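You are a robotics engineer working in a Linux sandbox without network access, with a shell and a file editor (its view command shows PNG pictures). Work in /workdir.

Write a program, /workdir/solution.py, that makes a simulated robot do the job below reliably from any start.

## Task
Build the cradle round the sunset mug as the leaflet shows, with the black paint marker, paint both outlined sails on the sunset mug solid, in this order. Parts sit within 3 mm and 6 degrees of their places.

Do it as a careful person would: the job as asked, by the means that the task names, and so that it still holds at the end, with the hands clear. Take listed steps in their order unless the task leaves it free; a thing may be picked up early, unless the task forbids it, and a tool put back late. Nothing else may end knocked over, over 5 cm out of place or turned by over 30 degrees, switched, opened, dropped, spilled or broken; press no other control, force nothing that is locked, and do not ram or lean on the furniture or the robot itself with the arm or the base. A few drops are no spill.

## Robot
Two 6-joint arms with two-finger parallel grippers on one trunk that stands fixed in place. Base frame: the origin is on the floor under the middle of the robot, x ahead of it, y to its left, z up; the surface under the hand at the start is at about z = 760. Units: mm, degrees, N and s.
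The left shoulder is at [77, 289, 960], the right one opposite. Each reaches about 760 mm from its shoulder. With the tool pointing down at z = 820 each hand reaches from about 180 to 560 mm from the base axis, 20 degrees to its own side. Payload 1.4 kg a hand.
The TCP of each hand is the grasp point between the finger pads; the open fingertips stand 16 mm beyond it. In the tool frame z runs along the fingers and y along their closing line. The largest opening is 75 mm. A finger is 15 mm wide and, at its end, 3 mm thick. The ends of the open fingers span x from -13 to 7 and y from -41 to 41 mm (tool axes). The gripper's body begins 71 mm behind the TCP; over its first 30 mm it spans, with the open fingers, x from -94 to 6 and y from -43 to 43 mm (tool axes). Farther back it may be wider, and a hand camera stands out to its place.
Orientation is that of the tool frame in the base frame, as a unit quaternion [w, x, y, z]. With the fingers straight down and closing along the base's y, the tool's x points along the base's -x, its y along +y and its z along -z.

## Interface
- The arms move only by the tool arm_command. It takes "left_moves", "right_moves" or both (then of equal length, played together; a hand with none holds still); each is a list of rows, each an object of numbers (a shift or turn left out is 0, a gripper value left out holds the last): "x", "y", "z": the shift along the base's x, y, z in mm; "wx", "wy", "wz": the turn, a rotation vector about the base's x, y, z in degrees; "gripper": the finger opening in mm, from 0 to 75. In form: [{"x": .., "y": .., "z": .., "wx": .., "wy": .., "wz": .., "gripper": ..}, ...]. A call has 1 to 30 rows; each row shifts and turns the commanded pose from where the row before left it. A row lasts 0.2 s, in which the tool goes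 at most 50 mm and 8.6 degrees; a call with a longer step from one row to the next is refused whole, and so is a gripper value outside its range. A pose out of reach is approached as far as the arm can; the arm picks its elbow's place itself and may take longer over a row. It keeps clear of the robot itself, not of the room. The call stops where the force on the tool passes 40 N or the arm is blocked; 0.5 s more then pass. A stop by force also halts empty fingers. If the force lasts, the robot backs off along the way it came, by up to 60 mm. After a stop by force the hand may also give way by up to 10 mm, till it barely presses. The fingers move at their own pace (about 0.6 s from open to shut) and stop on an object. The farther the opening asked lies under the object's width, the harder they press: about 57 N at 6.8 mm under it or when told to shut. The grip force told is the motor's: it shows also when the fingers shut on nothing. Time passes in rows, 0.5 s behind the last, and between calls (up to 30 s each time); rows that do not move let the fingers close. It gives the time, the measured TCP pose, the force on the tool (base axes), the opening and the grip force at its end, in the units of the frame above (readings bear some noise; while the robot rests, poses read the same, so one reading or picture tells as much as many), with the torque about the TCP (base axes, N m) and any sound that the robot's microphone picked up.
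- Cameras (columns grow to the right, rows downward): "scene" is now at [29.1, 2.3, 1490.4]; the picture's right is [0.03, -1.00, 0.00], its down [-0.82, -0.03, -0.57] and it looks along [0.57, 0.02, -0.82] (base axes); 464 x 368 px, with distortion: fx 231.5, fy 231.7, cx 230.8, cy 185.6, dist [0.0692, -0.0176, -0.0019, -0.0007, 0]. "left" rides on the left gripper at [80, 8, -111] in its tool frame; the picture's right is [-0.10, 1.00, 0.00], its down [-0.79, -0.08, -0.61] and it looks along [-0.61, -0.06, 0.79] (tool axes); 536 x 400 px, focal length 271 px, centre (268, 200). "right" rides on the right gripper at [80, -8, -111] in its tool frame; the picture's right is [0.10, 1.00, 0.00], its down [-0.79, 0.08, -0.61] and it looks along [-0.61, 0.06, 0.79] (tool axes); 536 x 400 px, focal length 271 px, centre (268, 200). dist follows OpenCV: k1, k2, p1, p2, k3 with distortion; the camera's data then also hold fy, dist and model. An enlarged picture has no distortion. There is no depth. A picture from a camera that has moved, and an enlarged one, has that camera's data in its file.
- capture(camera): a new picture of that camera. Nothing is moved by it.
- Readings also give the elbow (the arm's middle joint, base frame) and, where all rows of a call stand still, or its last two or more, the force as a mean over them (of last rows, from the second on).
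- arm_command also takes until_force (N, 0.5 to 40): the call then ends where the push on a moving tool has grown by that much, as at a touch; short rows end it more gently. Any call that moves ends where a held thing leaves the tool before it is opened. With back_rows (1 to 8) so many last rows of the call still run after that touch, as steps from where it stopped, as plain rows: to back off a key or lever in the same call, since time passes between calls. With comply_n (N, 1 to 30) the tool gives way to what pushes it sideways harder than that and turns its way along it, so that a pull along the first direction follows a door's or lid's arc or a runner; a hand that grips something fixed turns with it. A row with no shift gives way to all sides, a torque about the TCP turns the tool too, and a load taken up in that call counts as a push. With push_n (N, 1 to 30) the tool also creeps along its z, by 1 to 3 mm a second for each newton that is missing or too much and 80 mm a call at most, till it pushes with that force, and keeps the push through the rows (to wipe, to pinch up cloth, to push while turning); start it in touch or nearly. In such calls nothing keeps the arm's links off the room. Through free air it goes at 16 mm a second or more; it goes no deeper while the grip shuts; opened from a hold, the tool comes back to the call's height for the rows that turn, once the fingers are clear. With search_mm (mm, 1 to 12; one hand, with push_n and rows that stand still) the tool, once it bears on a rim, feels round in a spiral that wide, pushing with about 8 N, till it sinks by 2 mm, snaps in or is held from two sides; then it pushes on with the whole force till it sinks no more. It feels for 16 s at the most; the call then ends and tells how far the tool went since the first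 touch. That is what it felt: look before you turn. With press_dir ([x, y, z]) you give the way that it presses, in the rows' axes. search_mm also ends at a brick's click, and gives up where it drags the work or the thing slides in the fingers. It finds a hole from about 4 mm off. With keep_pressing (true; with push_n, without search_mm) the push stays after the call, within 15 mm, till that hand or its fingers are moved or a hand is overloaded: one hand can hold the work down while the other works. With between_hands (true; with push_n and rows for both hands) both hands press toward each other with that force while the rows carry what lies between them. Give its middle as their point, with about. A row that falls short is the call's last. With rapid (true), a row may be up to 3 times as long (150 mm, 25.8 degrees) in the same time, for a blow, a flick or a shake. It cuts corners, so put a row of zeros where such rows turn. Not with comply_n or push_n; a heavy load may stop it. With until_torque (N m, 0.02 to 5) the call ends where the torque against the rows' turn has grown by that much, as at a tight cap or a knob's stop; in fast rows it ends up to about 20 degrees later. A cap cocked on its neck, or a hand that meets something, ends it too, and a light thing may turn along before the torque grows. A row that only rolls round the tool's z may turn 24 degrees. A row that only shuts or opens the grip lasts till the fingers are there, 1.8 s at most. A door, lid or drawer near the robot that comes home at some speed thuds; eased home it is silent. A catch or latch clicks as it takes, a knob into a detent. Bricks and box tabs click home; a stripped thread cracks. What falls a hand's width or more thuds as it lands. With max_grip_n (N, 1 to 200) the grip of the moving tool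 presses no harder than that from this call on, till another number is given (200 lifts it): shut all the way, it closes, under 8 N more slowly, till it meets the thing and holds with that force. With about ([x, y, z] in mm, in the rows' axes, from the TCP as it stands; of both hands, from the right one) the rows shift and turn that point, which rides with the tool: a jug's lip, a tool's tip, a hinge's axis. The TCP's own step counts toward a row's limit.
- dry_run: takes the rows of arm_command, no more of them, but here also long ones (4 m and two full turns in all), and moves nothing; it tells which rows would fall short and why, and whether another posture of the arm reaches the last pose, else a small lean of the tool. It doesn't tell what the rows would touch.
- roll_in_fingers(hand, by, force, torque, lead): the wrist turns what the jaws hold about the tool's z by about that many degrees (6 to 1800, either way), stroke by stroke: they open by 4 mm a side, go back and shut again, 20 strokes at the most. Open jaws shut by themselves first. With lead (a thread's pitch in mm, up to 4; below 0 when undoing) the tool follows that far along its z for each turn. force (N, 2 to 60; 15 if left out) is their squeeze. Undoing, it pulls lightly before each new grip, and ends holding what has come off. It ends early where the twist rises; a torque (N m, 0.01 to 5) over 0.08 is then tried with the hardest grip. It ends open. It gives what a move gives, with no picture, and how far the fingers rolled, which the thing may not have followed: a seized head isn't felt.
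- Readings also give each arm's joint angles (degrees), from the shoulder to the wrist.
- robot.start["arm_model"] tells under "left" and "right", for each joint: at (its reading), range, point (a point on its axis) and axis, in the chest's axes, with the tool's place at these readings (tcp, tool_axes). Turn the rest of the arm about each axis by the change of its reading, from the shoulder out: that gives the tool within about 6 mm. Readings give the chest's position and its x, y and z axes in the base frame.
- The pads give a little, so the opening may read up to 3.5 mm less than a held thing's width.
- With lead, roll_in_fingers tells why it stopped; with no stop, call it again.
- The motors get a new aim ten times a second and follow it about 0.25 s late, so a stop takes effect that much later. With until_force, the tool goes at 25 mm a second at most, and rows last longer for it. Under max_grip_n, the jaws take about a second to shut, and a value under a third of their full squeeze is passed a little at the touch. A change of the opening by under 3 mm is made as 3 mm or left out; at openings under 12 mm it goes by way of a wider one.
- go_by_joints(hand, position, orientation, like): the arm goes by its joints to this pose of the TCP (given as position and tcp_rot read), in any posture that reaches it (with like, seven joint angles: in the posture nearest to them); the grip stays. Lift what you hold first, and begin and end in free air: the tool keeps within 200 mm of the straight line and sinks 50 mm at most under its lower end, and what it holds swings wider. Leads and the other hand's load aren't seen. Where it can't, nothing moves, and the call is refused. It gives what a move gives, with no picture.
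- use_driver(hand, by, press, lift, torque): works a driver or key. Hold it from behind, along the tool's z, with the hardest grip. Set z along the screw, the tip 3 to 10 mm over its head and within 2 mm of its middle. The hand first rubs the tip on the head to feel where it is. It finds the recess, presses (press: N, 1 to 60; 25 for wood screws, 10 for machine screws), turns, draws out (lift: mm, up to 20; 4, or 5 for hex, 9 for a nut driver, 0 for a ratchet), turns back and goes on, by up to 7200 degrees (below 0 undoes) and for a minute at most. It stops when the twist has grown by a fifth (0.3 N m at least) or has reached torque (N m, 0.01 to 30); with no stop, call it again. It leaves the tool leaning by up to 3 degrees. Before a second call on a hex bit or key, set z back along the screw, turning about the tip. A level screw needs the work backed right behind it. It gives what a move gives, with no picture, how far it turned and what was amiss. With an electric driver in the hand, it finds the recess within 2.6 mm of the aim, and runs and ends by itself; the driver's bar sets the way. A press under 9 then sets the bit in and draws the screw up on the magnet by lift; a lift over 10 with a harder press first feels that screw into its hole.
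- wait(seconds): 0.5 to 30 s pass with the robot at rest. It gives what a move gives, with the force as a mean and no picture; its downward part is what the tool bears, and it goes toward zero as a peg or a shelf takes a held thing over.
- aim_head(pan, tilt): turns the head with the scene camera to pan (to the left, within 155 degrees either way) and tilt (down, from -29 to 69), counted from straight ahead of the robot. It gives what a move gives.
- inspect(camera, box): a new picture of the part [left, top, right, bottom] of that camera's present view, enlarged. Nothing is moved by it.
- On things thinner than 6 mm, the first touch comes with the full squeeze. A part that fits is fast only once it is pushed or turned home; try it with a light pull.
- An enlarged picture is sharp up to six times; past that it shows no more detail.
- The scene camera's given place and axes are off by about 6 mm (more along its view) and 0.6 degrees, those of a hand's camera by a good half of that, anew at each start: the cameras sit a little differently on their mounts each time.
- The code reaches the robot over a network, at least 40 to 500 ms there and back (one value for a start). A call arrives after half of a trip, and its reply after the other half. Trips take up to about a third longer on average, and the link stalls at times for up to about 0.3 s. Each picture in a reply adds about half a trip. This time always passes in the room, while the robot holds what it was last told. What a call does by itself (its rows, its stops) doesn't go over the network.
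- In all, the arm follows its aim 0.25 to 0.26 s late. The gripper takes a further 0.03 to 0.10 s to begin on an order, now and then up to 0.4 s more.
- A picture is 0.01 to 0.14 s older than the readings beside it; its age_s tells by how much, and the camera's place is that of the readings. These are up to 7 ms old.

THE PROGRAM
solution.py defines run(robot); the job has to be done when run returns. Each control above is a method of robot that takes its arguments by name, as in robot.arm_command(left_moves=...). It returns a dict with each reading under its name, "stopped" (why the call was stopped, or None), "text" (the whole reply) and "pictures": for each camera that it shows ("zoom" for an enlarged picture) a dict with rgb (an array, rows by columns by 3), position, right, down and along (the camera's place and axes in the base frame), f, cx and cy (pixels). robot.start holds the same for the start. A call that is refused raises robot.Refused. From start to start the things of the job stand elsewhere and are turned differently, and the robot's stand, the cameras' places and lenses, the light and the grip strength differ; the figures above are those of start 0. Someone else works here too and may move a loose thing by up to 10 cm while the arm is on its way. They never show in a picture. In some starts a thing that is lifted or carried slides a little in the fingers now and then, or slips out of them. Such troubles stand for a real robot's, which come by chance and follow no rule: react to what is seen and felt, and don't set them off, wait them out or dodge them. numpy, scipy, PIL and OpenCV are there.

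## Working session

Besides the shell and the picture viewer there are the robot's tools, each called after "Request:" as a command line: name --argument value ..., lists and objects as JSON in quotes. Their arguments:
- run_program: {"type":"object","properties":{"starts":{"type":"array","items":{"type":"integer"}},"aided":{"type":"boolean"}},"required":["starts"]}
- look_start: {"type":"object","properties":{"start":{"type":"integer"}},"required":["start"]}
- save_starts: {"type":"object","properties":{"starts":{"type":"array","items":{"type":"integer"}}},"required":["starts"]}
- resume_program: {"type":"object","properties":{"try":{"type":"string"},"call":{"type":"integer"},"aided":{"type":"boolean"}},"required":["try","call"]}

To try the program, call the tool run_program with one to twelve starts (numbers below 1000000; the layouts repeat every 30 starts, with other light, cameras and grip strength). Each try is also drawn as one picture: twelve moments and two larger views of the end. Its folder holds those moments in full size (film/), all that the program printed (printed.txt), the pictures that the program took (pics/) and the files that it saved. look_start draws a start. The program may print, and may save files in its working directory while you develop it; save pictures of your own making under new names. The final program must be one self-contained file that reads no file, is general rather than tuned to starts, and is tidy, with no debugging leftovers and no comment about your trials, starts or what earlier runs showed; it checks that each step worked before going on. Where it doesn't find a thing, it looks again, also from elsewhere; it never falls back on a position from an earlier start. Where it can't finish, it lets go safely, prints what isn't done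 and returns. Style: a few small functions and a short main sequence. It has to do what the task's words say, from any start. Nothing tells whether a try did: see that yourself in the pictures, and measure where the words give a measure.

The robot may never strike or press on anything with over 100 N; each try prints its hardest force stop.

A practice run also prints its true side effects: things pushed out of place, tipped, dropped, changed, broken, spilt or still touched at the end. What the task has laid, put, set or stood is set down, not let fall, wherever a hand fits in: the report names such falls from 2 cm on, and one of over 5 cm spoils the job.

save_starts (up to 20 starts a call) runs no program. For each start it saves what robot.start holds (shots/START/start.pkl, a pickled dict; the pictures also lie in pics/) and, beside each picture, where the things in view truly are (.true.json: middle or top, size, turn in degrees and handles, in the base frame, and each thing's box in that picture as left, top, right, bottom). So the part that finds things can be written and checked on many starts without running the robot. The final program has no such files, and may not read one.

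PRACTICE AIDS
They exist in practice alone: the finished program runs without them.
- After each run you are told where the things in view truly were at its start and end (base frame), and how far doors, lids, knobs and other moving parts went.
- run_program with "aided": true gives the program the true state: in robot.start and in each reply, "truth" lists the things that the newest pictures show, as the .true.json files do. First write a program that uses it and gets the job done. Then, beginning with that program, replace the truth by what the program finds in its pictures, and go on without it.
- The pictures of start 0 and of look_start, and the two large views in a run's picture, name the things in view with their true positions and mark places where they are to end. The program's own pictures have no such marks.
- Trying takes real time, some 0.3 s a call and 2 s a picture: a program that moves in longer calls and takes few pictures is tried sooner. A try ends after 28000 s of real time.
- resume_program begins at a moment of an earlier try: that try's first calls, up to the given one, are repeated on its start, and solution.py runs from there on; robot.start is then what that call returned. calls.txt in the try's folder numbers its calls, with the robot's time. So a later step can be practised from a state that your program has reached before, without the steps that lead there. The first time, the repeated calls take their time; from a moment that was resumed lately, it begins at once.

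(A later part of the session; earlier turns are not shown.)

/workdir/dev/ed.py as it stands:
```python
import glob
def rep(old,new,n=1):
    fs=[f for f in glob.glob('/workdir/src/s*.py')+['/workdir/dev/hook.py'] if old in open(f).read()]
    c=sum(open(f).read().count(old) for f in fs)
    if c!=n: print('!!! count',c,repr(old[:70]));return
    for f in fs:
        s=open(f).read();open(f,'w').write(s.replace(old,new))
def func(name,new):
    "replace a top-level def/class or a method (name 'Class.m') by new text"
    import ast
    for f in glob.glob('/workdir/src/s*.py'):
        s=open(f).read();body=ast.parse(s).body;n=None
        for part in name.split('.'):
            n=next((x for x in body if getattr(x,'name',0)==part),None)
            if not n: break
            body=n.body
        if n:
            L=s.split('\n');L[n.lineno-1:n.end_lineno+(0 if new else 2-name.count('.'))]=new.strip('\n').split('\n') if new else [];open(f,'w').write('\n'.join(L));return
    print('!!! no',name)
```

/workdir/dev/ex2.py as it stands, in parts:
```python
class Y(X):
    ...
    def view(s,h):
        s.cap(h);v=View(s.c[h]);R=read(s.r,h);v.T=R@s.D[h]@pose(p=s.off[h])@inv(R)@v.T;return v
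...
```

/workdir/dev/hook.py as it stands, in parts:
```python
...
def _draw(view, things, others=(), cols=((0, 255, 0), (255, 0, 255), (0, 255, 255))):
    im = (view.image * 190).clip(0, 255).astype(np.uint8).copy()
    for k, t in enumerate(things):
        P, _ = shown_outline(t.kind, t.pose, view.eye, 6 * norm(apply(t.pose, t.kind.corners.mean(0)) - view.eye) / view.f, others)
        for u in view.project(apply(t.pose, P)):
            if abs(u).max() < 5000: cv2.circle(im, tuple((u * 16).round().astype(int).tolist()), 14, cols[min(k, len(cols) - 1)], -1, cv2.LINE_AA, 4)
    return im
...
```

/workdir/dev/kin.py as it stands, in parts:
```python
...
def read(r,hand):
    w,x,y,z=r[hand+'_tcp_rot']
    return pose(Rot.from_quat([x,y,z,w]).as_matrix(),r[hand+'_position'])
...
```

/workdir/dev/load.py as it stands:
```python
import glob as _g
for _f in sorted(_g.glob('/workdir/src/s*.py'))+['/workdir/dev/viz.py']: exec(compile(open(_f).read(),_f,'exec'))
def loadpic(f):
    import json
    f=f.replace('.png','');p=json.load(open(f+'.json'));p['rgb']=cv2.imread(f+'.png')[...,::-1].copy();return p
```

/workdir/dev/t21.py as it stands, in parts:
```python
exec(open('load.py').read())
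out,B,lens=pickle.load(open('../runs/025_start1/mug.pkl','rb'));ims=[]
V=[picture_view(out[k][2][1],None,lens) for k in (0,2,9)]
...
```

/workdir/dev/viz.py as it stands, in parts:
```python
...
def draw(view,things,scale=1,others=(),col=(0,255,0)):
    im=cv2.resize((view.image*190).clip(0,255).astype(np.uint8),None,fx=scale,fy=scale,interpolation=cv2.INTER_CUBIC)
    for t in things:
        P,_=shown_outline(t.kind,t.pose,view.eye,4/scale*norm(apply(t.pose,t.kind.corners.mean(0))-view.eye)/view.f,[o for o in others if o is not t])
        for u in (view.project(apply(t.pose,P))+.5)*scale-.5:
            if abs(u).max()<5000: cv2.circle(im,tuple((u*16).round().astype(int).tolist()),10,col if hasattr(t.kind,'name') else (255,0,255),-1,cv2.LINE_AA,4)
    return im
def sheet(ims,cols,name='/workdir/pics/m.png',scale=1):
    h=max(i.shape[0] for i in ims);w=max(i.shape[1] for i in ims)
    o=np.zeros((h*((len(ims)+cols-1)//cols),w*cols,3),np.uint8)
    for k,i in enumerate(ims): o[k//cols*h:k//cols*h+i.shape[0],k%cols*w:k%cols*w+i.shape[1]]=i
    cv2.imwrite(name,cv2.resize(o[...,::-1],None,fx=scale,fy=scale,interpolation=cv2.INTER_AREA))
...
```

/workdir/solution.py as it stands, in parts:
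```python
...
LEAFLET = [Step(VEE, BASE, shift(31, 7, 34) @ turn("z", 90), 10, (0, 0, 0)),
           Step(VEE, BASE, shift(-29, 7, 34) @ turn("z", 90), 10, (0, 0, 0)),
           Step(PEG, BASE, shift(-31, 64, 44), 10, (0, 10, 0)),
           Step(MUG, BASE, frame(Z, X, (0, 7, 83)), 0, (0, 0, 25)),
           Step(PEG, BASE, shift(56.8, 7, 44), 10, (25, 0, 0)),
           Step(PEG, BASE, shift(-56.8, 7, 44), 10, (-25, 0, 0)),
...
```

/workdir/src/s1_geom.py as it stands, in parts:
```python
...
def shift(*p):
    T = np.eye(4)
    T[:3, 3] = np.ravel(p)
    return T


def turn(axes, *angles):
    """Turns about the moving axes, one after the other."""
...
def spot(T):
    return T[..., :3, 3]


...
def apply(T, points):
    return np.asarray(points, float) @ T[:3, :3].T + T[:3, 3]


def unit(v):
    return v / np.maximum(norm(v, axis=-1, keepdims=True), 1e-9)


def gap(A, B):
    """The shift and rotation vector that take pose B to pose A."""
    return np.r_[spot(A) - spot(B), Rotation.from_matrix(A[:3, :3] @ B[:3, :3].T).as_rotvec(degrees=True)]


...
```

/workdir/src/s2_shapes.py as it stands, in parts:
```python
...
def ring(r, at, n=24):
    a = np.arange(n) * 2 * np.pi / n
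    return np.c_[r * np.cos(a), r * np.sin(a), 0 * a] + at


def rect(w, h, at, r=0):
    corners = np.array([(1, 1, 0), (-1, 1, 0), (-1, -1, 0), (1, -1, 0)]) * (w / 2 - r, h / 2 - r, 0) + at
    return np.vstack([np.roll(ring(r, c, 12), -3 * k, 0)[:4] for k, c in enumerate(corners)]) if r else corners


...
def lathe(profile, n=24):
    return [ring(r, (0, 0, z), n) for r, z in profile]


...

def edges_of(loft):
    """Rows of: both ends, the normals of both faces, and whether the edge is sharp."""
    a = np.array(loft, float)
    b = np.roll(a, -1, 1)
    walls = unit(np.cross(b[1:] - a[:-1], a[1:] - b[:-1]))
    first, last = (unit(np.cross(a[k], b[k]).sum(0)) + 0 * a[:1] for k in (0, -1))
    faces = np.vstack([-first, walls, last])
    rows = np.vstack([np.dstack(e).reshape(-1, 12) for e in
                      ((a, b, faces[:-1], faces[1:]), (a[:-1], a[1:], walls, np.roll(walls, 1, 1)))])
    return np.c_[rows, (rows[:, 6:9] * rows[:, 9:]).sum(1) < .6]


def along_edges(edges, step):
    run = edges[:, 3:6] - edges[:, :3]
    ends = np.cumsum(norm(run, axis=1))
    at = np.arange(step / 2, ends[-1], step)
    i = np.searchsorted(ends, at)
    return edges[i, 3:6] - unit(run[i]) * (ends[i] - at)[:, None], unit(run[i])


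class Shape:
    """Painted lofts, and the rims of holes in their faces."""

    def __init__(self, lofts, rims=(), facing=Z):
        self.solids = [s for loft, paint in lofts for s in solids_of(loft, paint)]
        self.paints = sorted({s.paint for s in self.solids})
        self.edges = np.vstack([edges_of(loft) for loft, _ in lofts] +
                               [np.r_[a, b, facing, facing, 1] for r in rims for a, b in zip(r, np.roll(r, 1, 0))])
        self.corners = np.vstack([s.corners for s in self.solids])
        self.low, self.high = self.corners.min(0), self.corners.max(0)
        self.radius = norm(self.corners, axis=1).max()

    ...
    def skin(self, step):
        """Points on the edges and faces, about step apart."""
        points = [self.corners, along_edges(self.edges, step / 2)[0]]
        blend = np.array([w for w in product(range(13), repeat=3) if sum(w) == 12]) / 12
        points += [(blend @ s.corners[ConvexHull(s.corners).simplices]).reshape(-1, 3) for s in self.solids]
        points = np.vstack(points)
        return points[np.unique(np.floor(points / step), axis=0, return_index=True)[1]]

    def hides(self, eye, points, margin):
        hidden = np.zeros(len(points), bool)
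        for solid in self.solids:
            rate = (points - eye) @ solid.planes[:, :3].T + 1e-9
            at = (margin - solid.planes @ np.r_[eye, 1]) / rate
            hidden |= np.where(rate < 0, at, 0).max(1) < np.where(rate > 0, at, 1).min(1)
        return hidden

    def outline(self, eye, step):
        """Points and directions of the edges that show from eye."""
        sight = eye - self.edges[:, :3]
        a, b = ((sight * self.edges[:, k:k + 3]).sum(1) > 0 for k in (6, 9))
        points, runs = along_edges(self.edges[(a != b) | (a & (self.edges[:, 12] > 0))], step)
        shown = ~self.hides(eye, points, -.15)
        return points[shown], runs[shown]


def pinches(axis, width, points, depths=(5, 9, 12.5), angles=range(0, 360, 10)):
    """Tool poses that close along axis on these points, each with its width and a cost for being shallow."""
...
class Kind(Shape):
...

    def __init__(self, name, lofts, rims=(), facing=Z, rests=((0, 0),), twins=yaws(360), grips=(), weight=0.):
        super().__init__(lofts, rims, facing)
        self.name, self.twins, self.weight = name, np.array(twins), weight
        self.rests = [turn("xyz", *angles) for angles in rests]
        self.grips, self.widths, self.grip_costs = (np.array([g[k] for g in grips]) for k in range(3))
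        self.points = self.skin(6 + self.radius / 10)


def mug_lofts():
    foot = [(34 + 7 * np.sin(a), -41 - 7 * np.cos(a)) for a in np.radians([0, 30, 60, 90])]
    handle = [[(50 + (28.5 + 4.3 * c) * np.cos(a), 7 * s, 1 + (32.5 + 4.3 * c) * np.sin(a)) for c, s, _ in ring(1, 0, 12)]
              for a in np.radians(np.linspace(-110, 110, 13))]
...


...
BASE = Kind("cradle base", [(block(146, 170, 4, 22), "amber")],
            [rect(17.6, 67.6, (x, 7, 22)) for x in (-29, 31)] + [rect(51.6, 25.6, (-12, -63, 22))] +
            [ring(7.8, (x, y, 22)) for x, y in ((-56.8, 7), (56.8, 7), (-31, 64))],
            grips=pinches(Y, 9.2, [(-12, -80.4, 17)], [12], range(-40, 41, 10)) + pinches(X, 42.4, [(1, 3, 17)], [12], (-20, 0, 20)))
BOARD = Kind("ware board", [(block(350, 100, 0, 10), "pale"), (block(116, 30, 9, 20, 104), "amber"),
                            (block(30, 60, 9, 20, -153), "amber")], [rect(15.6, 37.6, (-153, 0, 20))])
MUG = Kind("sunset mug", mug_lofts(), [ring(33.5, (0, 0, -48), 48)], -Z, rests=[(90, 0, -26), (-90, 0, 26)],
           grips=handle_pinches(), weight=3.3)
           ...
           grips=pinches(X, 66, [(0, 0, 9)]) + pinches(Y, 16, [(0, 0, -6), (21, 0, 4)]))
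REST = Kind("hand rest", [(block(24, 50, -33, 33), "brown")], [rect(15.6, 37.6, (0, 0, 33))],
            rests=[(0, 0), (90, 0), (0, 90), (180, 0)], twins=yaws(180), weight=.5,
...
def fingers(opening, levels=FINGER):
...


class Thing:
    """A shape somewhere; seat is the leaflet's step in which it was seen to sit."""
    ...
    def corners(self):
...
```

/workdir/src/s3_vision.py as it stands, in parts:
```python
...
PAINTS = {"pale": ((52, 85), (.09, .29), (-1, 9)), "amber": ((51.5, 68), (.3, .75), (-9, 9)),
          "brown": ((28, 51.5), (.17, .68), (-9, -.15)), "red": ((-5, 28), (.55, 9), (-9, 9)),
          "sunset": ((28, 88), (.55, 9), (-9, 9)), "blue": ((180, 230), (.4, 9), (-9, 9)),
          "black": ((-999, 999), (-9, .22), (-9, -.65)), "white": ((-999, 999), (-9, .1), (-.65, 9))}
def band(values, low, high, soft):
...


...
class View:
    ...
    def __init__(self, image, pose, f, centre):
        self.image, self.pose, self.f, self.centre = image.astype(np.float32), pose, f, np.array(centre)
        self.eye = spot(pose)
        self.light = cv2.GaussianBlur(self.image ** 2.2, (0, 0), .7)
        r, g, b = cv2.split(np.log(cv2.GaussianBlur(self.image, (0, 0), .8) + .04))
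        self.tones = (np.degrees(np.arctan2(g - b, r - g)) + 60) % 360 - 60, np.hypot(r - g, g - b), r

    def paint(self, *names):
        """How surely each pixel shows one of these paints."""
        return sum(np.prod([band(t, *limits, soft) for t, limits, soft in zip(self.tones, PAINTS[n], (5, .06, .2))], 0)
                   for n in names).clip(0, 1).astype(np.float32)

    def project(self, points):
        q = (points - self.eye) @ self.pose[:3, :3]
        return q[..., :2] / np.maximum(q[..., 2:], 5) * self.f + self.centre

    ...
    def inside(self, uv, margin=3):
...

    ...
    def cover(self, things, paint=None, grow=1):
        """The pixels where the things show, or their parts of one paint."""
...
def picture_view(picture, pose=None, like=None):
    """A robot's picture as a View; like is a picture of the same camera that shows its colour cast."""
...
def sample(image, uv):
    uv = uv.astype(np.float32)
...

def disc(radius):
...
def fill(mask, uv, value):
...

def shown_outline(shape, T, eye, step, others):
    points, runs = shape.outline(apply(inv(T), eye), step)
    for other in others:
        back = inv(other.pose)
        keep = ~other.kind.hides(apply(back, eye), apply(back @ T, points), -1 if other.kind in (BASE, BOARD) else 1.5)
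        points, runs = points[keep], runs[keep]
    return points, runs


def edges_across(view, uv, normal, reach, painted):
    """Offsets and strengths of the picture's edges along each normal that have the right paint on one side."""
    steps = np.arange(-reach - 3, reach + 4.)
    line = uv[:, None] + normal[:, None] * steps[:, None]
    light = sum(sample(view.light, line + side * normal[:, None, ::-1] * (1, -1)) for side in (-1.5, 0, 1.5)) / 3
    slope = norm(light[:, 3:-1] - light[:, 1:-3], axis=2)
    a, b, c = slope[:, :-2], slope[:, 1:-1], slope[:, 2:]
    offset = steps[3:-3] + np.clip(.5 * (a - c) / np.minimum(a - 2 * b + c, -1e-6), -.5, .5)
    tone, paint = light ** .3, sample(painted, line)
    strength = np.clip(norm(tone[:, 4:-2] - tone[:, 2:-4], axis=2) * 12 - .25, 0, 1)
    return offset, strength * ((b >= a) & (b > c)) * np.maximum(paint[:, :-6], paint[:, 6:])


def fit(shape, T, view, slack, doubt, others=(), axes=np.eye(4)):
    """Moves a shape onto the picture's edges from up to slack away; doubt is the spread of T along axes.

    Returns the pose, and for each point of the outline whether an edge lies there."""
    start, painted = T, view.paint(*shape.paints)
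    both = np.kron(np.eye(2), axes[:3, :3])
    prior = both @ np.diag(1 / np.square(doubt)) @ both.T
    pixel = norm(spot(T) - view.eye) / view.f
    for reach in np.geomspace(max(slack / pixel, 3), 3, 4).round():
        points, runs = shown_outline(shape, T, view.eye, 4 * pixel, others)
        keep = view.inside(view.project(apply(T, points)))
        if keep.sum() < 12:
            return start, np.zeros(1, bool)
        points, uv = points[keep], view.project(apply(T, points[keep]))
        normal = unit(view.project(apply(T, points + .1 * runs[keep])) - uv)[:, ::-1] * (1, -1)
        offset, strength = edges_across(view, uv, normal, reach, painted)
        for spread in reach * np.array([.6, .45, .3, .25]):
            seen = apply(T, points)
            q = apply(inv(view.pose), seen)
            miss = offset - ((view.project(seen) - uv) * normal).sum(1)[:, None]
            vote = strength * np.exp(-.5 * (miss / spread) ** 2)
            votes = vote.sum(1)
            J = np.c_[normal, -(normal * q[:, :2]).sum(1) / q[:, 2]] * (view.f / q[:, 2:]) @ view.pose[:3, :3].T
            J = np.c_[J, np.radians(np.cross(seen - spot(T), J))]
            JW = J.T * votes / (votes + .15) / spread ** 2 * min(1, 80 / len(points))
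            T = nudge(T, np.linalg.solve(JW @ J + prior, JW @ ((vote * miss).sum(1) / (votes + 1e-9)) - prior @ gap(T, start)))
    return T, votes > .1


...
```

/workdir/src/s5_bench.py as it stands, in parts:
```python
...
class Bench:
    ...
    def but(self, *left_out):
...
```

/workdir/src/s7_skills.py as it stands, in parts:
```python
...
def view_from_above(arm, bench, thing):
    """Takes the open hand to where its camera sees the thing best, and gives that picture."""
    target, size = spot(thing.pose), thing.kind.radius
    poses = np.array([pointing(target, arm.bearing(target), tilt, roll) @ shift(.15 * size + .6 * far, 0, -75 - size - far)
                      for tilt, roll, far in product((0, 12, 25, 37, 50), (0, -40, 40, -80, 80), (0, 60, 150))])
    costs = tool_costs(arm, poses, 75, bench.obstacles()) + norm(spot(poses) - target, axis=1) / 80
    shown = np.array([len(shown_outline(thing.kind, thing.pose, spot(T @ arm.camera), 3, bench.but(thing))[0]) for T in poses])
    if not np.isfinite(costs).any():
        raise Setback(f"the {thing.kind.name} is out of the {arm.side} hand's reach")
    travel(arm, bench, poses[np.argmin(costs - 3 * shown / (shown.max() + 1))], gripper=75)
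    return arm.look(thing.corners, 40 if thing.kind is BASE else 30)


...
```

View /workdir/pics/m.png

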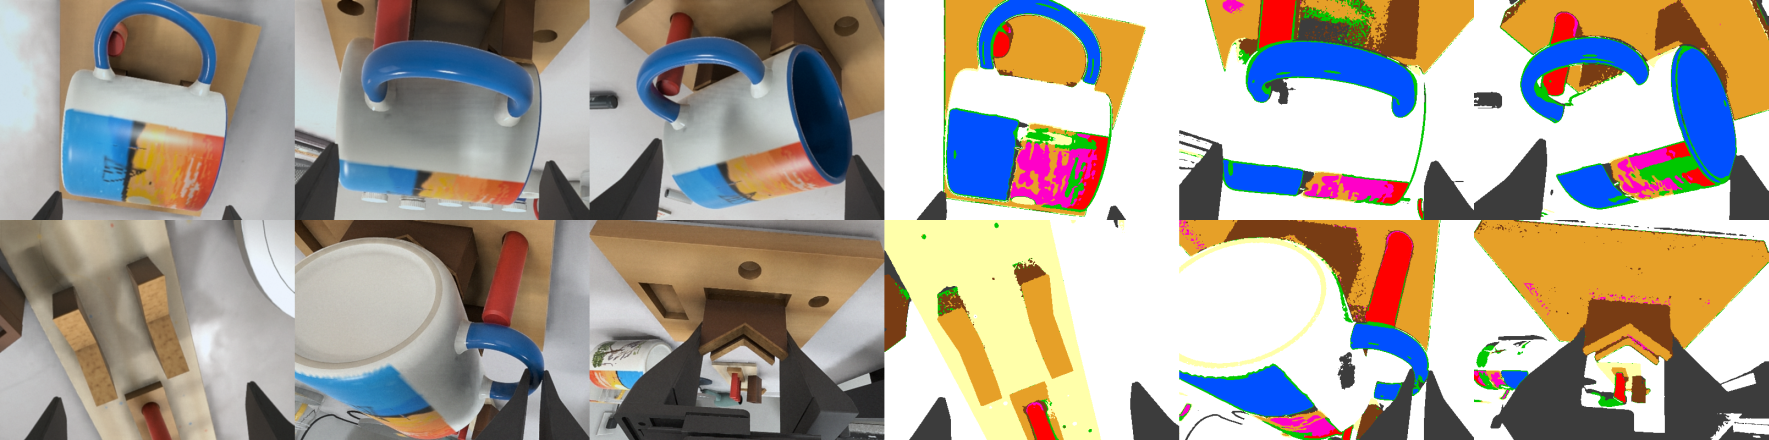

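```bash
cd /workdir/dev && python3 - <<'E'
from ed import *
func('edges_of','''
def edges_of(loft):
    """Rows of: both ends, the normals of the faces to the right and left, and whether the edge is sharp."""
    a = np.array(loft, float)
    b = np.roll(a, -1, 1)
    walls = unit(np.cross(b[1:] - a[:-1], a[1:] - b[:-1]))
    first, last = (unit(np.cross(a[k], b[k]).sum(0)) + 0 * a[:1] for k in (0, -1))
    faces = np.vstack([-first, walls, last])
    rows = np.vstack([np.dstack(e).reshape(-1, 12) for e in
                      ((a, b, faces[:-1], faces[1:]), (a[:-1], a[1:], walls, np.roll(walls, 1, 1)))])
    return np.c_[rows, (rows[:, 6:9] * rows[:, 9:]).sum(1) < .6]


def border(line, normals, *paints):
    """A line on a surface as edges, with the paints to its right."""
    normals = (normals + 0 * line)[1:]
    return np.c_[line[:-1], line[1:], normals, normals, np.ones(len(normals))], paints


def hole(rim, paint):
    return border(np.vstack([rim, rim[0]]), Z, paint)
''')
func('along_edges','''
def along_edges(edges, step):
    """Evenly spaced points on edges, with their directions and their edges' last columns."""
    run = edges[:, 3:6] - edges[:, :3]
    ends = np.cumsum(norm(run, axis=1))
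    at = np.arange(step / 2, ends[-1], step)
    i = np.searchsorted(ends, at)
    return np.c_[edges[i, 3:6] - unit(run[i]) * (ends[i] - at)[:, None], unit(run[i]), edges[i, -1]]
''')
rep('"""Painted lofts, and the rims of holes in their faces."""','"""Painted lofts, and borders that show on their faces."""')
rep('''    def __init__(self, lofts, rims=(), facing=Z):''','''    def __init__(self, lofts, borders=()):''')
rep('''        self.edges = np.vstack([edges_of(loft) for loft, _ in lofts] +
                               [np.r_[a, b, facing, facing, 1] for r in rims for a, b in zip(r, np.roll(r, 1, 0))])
''','''        groups = [(edges_of(loft), np.unique(paint)) for loft, paint in lofts] + list(borders)
        self.edges = np.vstack([np.c_[edges, np.full(len(edges), k)] for k, (edges, _) in enumerate(groups)])
        self.edge_paints = [paints for _, paints in groups]
''')
rep("along_edges(self.edges, step / 2)[0]]","along_edges(self.edges, step / 2)[:, :3]]")
func('Shape.outline','''
    def outline(self, eye, step):
        """Points on the edges that show from eye, each with a face in view to the right of its direction."""
        sight = eye - self.edges[:, :3]
        right, left = ((unit(sight) * self.edges[:, k:k + 3]).sum(1) for k in (6, 9))
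        edges = self.edges.copy()
        edges[left > right, :6] = np.roll(edges[left > right, :6], 3, 1)
        outline = along_edges(edges[(right * left < 0) | (right * edges[:, 12] > 0)], step)
        return outline[~self.hides(eye, outline[:, :3], -.15)]
''')
rep("lofts, rims=(), facing=Z, rests=","lofts, borders=(), rests=");rep("super().__init__(lofts, rims, facing)","super().__init__(lofts, borders)")
rep('''            [rect(17.6, 67.6, (x, 7, 22)) for x in (-29, 31)] + [rect(51.6, 25.6, (-12, -63, 22))] +
            [ring(7.8, (x, y, 22)) for x, y in ((-56.8, 7), (56.8, 7), (-31, 64))],
''','''            [hole(rim + 22 * Z, "amber") for rim in
             (rect(17.6, 67.6, (-29, 7, 0)), rect(17.6, 67.6, (31, 7, 0)), rect(51.6, 25.6, (-12, -63, 0)),
              ring(7.8, (-56.8, 7, 0)), ring(7.8, (56.8, 7, 0)), ring(7.8, (-31, 64, 0)))],
''')
rep("[rect(15.6, 37.6, (-153, 0, 20))])",'[hole(rect(15.6, 37.6, (-153, 0, 20)), "amber")])')
rep("[rect(15.6, 37.6, (0, 0, 33))],",'[hole(rect(15.6, 37.6, (0, 0, 33)), "brown")],')
rep("mug_lofts(), [ring(33.5, (0, 0, -48), 48)], -Z, ","mug_lofts(), ")
func('View.paint','''
    def paint(self, *names):
        """How surely each pixel shows one of these paints."""
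        if names not in self.masks:
            masks = [[band(t, *limits, soft) for t, limits, soft in zip(self.tones, PAINTS[n], (5, .06, .2))] for n in names]
            self.masks[names] = np.prod(masks, 1).sum(0).clip(0, 1).astype(np.float32)
        return self.masks[names]
''')
rep("        self.eye = spot(pose)\n","        self.eye, self.masks = spot(pose), {}\n")
func('shown_outline','''
def shown_outline(shape, T, eye, step, others):
    outline = shape.outline(apply(inv(T), eye), step)
    for other in others:
        back, margin = inv(other.pose), -1 if other.kind in (BASE, BOARD) else 1
        outline = outline[~other.kind.hides(apply(back, eye), apply(back @ T, outline[:, :3]), margin)]
    return outline
''')
func('edges_across','''
def edges_across(view, uv, normal, reach, paints, groups):
    """Offsets and strengths of the picture's edges along each normal that have the right paint behind them."""
    steps = np.arange(-reach - 3, reach + 4.)
    line = uv[:, None] + normal[:, None] * steps[:, None]
    light = sum(sample(view.light, line + side * normal[:, None, ::-1] * (1, -1)) for side in (-1.5, 0, 1.5)) / 3
    slope = norm(light[:, 3:-1] - light[:, 1:-3], axis=2)
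    a, b, c = slope[:, :-2], slope[:, 1:-1], slope[:, 2:]
    offset = steps[3:-3] + np.clip(.5 * (a - c) / np.minimum(a - 2 * b + c, -1e-6), -.5, .5)
    tone = light ** .3
    strength = np.clip(norm(tone[:, 4:-2] - tone[:, 2:-4], axis=2) * 12 - .25, 0, 1)
    paint = sum(sample(view.paint(*paints[int(k)]), line) * (groups == k)[:, None] for k in np.unique(groups))
    return offset, strength * ((b >= a) & (b > c)) * (paint[:, :-6] * (1 - .4 * paint[:, 6:]) + .05)
''')
rep("    start, painted = T, view.paint(*shape.paints)\n    both = np","    start, both = T, np")
rep('''        points, runs = shown_outline(shape, T, view.eye, 4 * pixel, others)
        keep = view.inside(view.project(apply(T, points)))
        if keep.sum() < 12:
            return start, np.zeros(1, bool)
        points, uv = points[keep], view.project(apply(T, points[keep]))
        normal = unit(view.project(apply(T, points + .1 * runs[keep])) - uv)[:, ::-1] * (1, -1)
        offset, strength = edges_across(view, uv, normal, reach, painted)
''','''        outline = shown_outline(shape, T, view.eye, 4 * pixel, others)
        points, runs, groups = np.hsplit(outline[view.inside(view.project(apply(T, outline[:, :3])))], (3, 6))
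        if len(points) < 12:
            return start, np.zeros(1, bool)
        uv = view.project(apply(T, points))
        normal = unit(view.project(apply(T, points + .1 * runs)) - uv)[:, ::-1] * (1, -1)
        offset, strength = edges_across(view, uv, normal, reach, shape.edge_paints, groups[:, 0])
''')
rep("3, bench.but(thing))[0]) for T","3, bench.but(thing))) for T")
rep("P, _ = shown_outline(t.kind, t.pose, view.eye, 6 * norm(apply(t.pose, t.kind.corners.mean(0)) - view.eye) / view.f, others)","P = shown_outline(t.kind, t.pose, view.eye, 6 * norm(apply(t.pose, t.kind.corners.mean(0)) - view.eye) / view.f, others)[:, :3]")
E
sed -i 's/P,_=shown_outline\(.*\)$/P=shown_outline\1[:,:3]/' viz.py
cat > t20.py <<'E'
exec(open('load.py').read())
out,B,lens=pickle.load(open('../runs/025_start1/mug.pkl','rb'));ims=[];D=[]
for pose,cam,pics in out:
    parts=[Thing(s.kind,B@s.place) for s in LEAFLET[:4]];hid=[Thing(fingers(75),pose)];parts[3].pose=parts[3].pose@shift(0,0,-3.5)
    v=picture_view(pics[0],cam,lens);R=[]
    for d in np.vstack([np.zeros(3),ring(5,0,6)])+(3,4,-2):
        ps=[Thing(p.kind,shift(d)@p.pose) for p in parts]
        P,h=fit(BASE,shift(d)@B,v,5,(3,3,3,1,1,1),ps+hid);ps=[Thing(p.kind,P@inv(B)@p.pose) for p in parts];P,h=fit(BASE,P,v,2,(3,3,3,1,1,1),ps+hid);R.append((h.mean(),P))
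    h,P=max(R,key=lambda r:r[0]);print(gap(P,B),h.round(2));D.append((B@inv(P)@cam,B@inv(P)@pose))
pickle.dump(D,open('/tmp/mugD.pkl','wb'))
E
python3 t20.py
cat > t22.py <<'E'
exec(open('load.py').read())
out,B,lens=pickle.load(open('../runs/025_start1/mug.pkl','rb'));D=pickle.load(open('/tmp/mugD.pkl','rb'))
P=dict(R=41,top=47.5,foot=-48,fr=7,hx=50,ha=31,hb=32.5,hz=1,ht=4.2,hw=7,egg=0,a0=37,zb=-41.5,zh=-7)
def model(R,top,foot,fr,hx,ha,hb,hz,ht,hw,egg,a0,zb,zh):
    ft=[(R-fr+fr*np.sin(a),foot+fr-fr*np.cos(a)) for a in np.radians([0,30,60,90])]
    handle=[[(hx+(ha+ht*c)*np.cos(a)+egg*np.sin(2*a),hw*s,hz+(hb+ht*c)*np.sin(a)) for c,s,_ in ring(1,0,12)[::-1]] for a in np.radians(np.linspace(-99,99,15))]
    n=np.array([turn('z',a)[:3,0] for a in np.linspace(a0,360-a0,40)])
    return Shape([(lathe(ft+[(R,-5),(R,30),(R,top-2),(R-.6,top-.6),(R-2,top)],48),['white']*3+['blue','sunset','red','blue','blue']),(handle,'blue')],
      [border(R*n[::-1]+zb*Z,n[::-1],'blue'),border(R*n[:22]+zh*Z,n[:22],'blue'),border(R*n[0]+np.outer((zb,top-2),Z),n[0],'blue','sunset','red','amber')])
V=[picture_view(o[2][1],d[0],lens) for o,d in zip(out,D)];O=[[Thing(s.kind,B@s.place) for s in LEAFLET[:3]]+[Thing(fingers(75),d[1])] for d in D]
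M0=B@LEAFLET[3].place@shift(0,0,-3.5);Ms=[M0]*len(V)
def score(S,Ms,sig):
    t=0
    for v,M,o in zip(V,Ms,O):
        L=shown_outline(S,M,v.eye,1.,o[-1:]);L=L[v.inside(v.project(apply(M,L[:,:3])))];uv=v.project(apply(M,L[:,:3]))
        n=unit(v.project(apply(M,L[:,:3]+.1*L[:,3:6]))-uv)[:,::-1]*(1,-1);off,st=edges_across(v,uv,n,int(3*sig),S.edge_paints,L[:,6])
        t+=(np.minimum(st*3,1)*np.exp(-.5*(off/sig)**2)).max(1).mean()
    return t/len(V)
for it,(sig,step) in enumerate([(8,1),(6,1),(4,.6),(3,.4),(2,.3),(2,.3),(1.5,.2),(1.5,.2)]):
    S=model(**P)
    if it: Ms=[fit(S,M,v,3,(1,1,1,1,1,1),o)[0] for M,v,o in zip(Ms,V,O)]
    best=score(S,Ms,sig)
    for k in P:
        if k=='R':continue
        for d in (step,-step):
            while True:
                Q=dict(P);Q[k]+=d;s=score(model(**Q),Ms,sig)
                if s<=best+1e-4:break
                best,P=s,Q
print(round(best,3),{k:round(v,1) for k,v in P.items()})
S=model(**P);G=np.array([gap(inv(B)@M,LEAFLET[3].place) for M in Ms]);print(np.median(G,0),G.std(0),np.array([fit(S,M,v,2,(1,1,1,1,1,1),o)[1].mean() for M,v,o in zip(Ms,V,O)]))
sheet([draw(V[k],[Thing(S,Ms[k])]) for k in (0,2,3,4,6,9)],3)
E
time python3 t22.py
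```

```text
[ 1.75  4.49 -1.24  0.59  1.26 -0.38] 0.9
[ 7.74  4.45 -1.06  1.75 -1.19 -0.13] 0.86
[ 6.37  5.56 -1.94  1.61  0.98 -0.33] 0.96
[ 4.54  4.51 -1.79 -0.59  1.55 -0.45] 0.96
[ 3.66  2.21 -1.52  1.05  1.15 -0.22] 0.9
[ 7.8   3.92 -0.72  0.93 -0.01  0.26] 0.81
[ 1.38  4.35 -3.74  0.69  1.94  0.07] 0.77
[ 1.97  6.44 -3.05  0.83  1.54 -0.16] 0.93
[4.96 2.75 0.19 0.8  0.76 0.03] 0.96
[ 8.75  5.14 -2.07  0.79 -0.04 -0.11] 0.73
[ 4.69  5.18 -4.64  1.4   1.07 -0.02] 0.76
[ 1.13  4.36 -0.58  0.49  1.67 -0.25] 0.92
0.604 {'R': 41, 'top': 45.5, 'foot': -50, 'fr': 7.5, 'hx': 50.6, 'ha': 28.8, 'hb': 33.9, 'hz': -1, 'ht': -3.8, 'hw': 5.7, 'egg': -2, 'a0': 52, 'zb': -47.5, 'zh': -10}
[-2.96  0.01  0.72 -0.72 -0.89 -0.02] [0.84 0.43 0.83 0.67 0.62 0.38] [0.65 0.56 0.58 0.62 0.67 0.54 0.69 0.69 0.67 0.49 0.5  0.6 ]
real	0m35.306s
user	0m35.415s
sys	0m0.092s
```

```bash
cd /workdir/dev && sed -i 's/ring(1,0,12)\[::-1\]/ring(1,0,12)/; s/^P=dict.*/P=dict(R=41,top=47.7,foot=-47.7,fr=7.5,hx=50.6,ha=29.5,hb=33.5,hz=1,ht=4,hw=6.5,egg=0,a0=51,zb=-44.5,zh=-8)/; s/shift(0,0,-3.5);Ms/shift(0,0,-4.5);Ms/' t22.py && python3 t22.py
```

```text
0.617 {'R': 41, 'top': 46.7, 'foot': -48.7, 'fr': 6.3, 'hx': 50.6, 'ha': 29.5, 'hb': 34.7, 'hz': 0, 'ht': 3.3, 'hw': 4.8, 'egg': -1.7, 'a0': 52, 'zb': -46.5, 'zh': -9}
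[-4.11 -0.16  0.16 -0.99 -0.78  0.16] [0.78 0.51 0.85 0.75 0.64 0.36] [0.68 0.59 0.59 0.62 0.68 0.57 0.68 0.69 0.68 0.48 0.51 0.59]
```

View /workdir/pics/m.png

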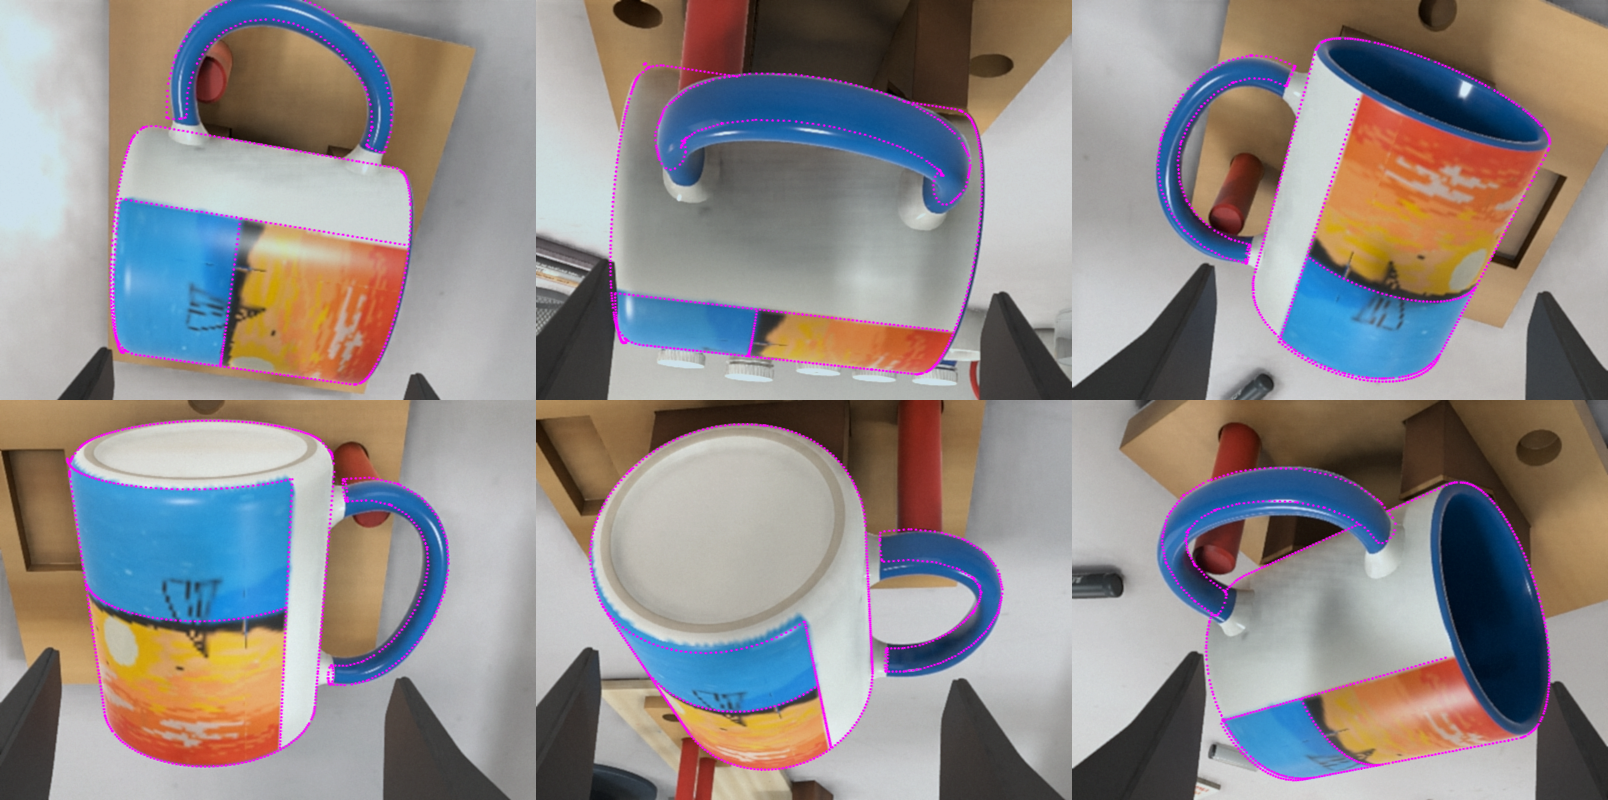

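```bash
cd /workdir/dev && cat > t23.py <<'E'
exec(open('t22.py').read().split("for it,")[0])
def body(R=41,top=47.7,foot=-47.7,fr=6.5,a0=52,zb=-45.3,rb=39.3,zh=-8):
    ft=[(R-fr+fr*np.sin(a),foot+fr-fr*np.cos(a)) for a in np.radians([0,30,60,90])]
    n=np.array([turn('z',a)[:3,0] for a in np.linspace(a0,360-a0,40)])
    return Shape([(lathe(ft+[(R,-5),(R,30),(R,top-2),(R-.6,top-.6),(R-2,top)],48),['white']*3+['blue','sunset','red','blue','blue'])],
      [border(rb*n[::-1]+zb*Z,unit(n[::-1]-Z),'blue'),border(R*n[:22]+zh*Z,n[:22],'blue'),border(R*n[0]+np.outer((-41,top-2),Z),n[0],'blue','sunset','red','amber')])
P=dict(top=47.7,foot=-47.7,fr=6.5,zb=-45.3,rb=39.5,zh=-8);M0=B@LEAFLET[3].place@shift(0,0,-5);Ms=[M0]*len(V)
for sig,step in [(3,.4),(2,.3),(2,.2),(1.5,.15)]:
    S=body(**P);Ms=[fit(S,M,v,3,(1,1,1,1,1,1),o)[0] for M,v,o in zip(Ms,V,O)];best=score(S,Ms,sig)
    for k in P:
        for d in (step,-step):
            while True:
                Q=dict(P);Q[k]+=d;s=score(body(**Q),Ms,sig)
                if s<=best+1e-4:break
                best,P=s,Q
print(round(best,3),{k:round(v,1) for k,v in P.items()})
G=np.array([gap(inv(B)@M,LEAFLET[3].place) for M in Ms]);print(G,np.median(G,0))
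from scipy.interpolate import CubicSpline
A=np.radians(np.linspace(-105,105,15))
def handle(p):
    r=CubicSpline(np.linspace(A[0],A[-1],7),p[:7])(A)
    return np.array([[(50+(q+p[7]*c)*np.cos(a),p[8]*s,(q+p[7]*c)*np.sin(a)) for c,s,_ in ring(1,0,12)] for a,q in zip(A,r)])@turn('z',p[9])[:3,:3].T
blue=[cv2.morphologyEx(v.paint('blue'),cv2.MORPH_CLOSE,disc(6)) for v in V];ok=[1-v.cover([Thing(S,M),o[-1]],grow=14) for v,M,o in zip(V,Ms,O)]
blue=[cv2.dilate(b,disc(1)) for b in blue]
def loss(p):
    H=handle(p);t=0
    for v,M,b,k in zip(V,Ms,blue,ok):
        m=np.zeros(b.shape,np.uint8);uv=v.project(apply(M,H))
        for i in range(14): fill(m,uv[i:i+2].reshape(-1,2),1)
        t+=(abs(m-b)*k*cv2.dilate(m,np.ones((41,41)))).sum()
    return t
p=np.array([33,32,31,30,32,34,35,4.2,7,0.]);best=loss(p);print(best)
for step in (1,1,.5,.5,.25,.25,.12):
    for k in range(10):
        for d in (step,-step):
            while True:
                q=p.copy();q[k]+=d;s=loss(q)
                if s>=best:break
                best,p=s,q
print(best,p,CubicSpline(np.linspace(A[0],A[-1],7),p[:7])(A))
E
python3 t23.py
```

```text
0.705 {'top': 47.7, 'foot': -47.5, 'fr': 6.3, 'zb': -45.7, 'rb': 39.0, 'zh': -7.8}
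[[-5.61 -0.22  0.62 -1.45 -0.54  0.32]
 [-4.71 -0.55 -0.51  1.13  0.16 -0.18]
 [-5.31 -0.34  0.17 -1.28 -0.5  -0.2 ]
 [-6.24  0.93  0.24 -1.52 -2.08 -0.24]
 [-5.23  0.02  1.78 -1.27  0.05 -0.18]
 [-3.82 -0.15  0.99 -1.46 -0.24 -0.01]
 [-5.86  0.03  0.61 -1.57 -0.44  0.06]
 [-5.46 -0.34  1.22 -1.25 -0.41  0.24]
 [-5.42 -0.08  0.04 -1.68 -0.5   0.07]
 [-4.26  1.15  1.91 -1.05 -1.35 -0.41]
 [-3.59 -0.64  0.45 -0.93 -0.49  0.4 ]
 [-5.49  0.34  0.56 -1.16 -0.68 -0.35]] [-5.36 -0.11  0.58 -1.28 -0.49 -0.09]
35072.746
8689.927 [28.5  33.37 32.25 29.12 30.25 34.25 31.38  3.58  6.62  2.5 ] [28.5  31.51 33.11 33.53 33.01 31.78 30.25 29.12 28.95 29.78 31.43 33.31 34.53 34.18 31.38]
```

```bash
cd /workdir && wc -l src/*.py dev/*.py
```

```text
    82 src/s1_geom.py
   205 src/s2_shapes.py
   185 src/s3_vision.py
   179 src/s4_arm.py
   124 src/s5_bench.py
   162 src/s6_plan.py
   301 src/s7_skills.py
    49 src/s9_main.py
    40 dev/arm.py
    25 dev/e1.py
    30 dev/e_mug.py
    31 dev/e_paint.py
    12 dev/e_survey.py
    19 dev/ed.py
    31 dev/ex.py
    37 dev/ex2.py
   106 dev/hook.py
    48 dev/kin.py
     5 dev/load.py
    10 dev/mk.py
    19 dev/models.py
    16 dev/mont.py
    32 dev/shapefit.py
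     7 dev/t1.py
    11 dev/t10.py
     7 dev/t11.py
    22 dev/t12.py
    11 dev/t13.py
     9 dev/t14.py
    15 dev/t15.py
    15 dev/t16.py
    33 dev/t17.py
    11 dev/t18.py
    34 dev/t19.py
     5 dev/t2.py
    10 dev/t20.py
     6 dev/t21.py
    32 dev/t22.py
    40 dev/t23.py
    13 dev/t3.py
    11 dev/t4.py
    41 dev/t5.py
    26 dev/t6.py
     6 dev/t7.py
     9 dev/t8.py
     7 dev/t9.py
   119 dev/vis.py
    31 dev/viz.py
    13 dev/x_cal.py
    13 dev/x_mug.py
  2305 total
```

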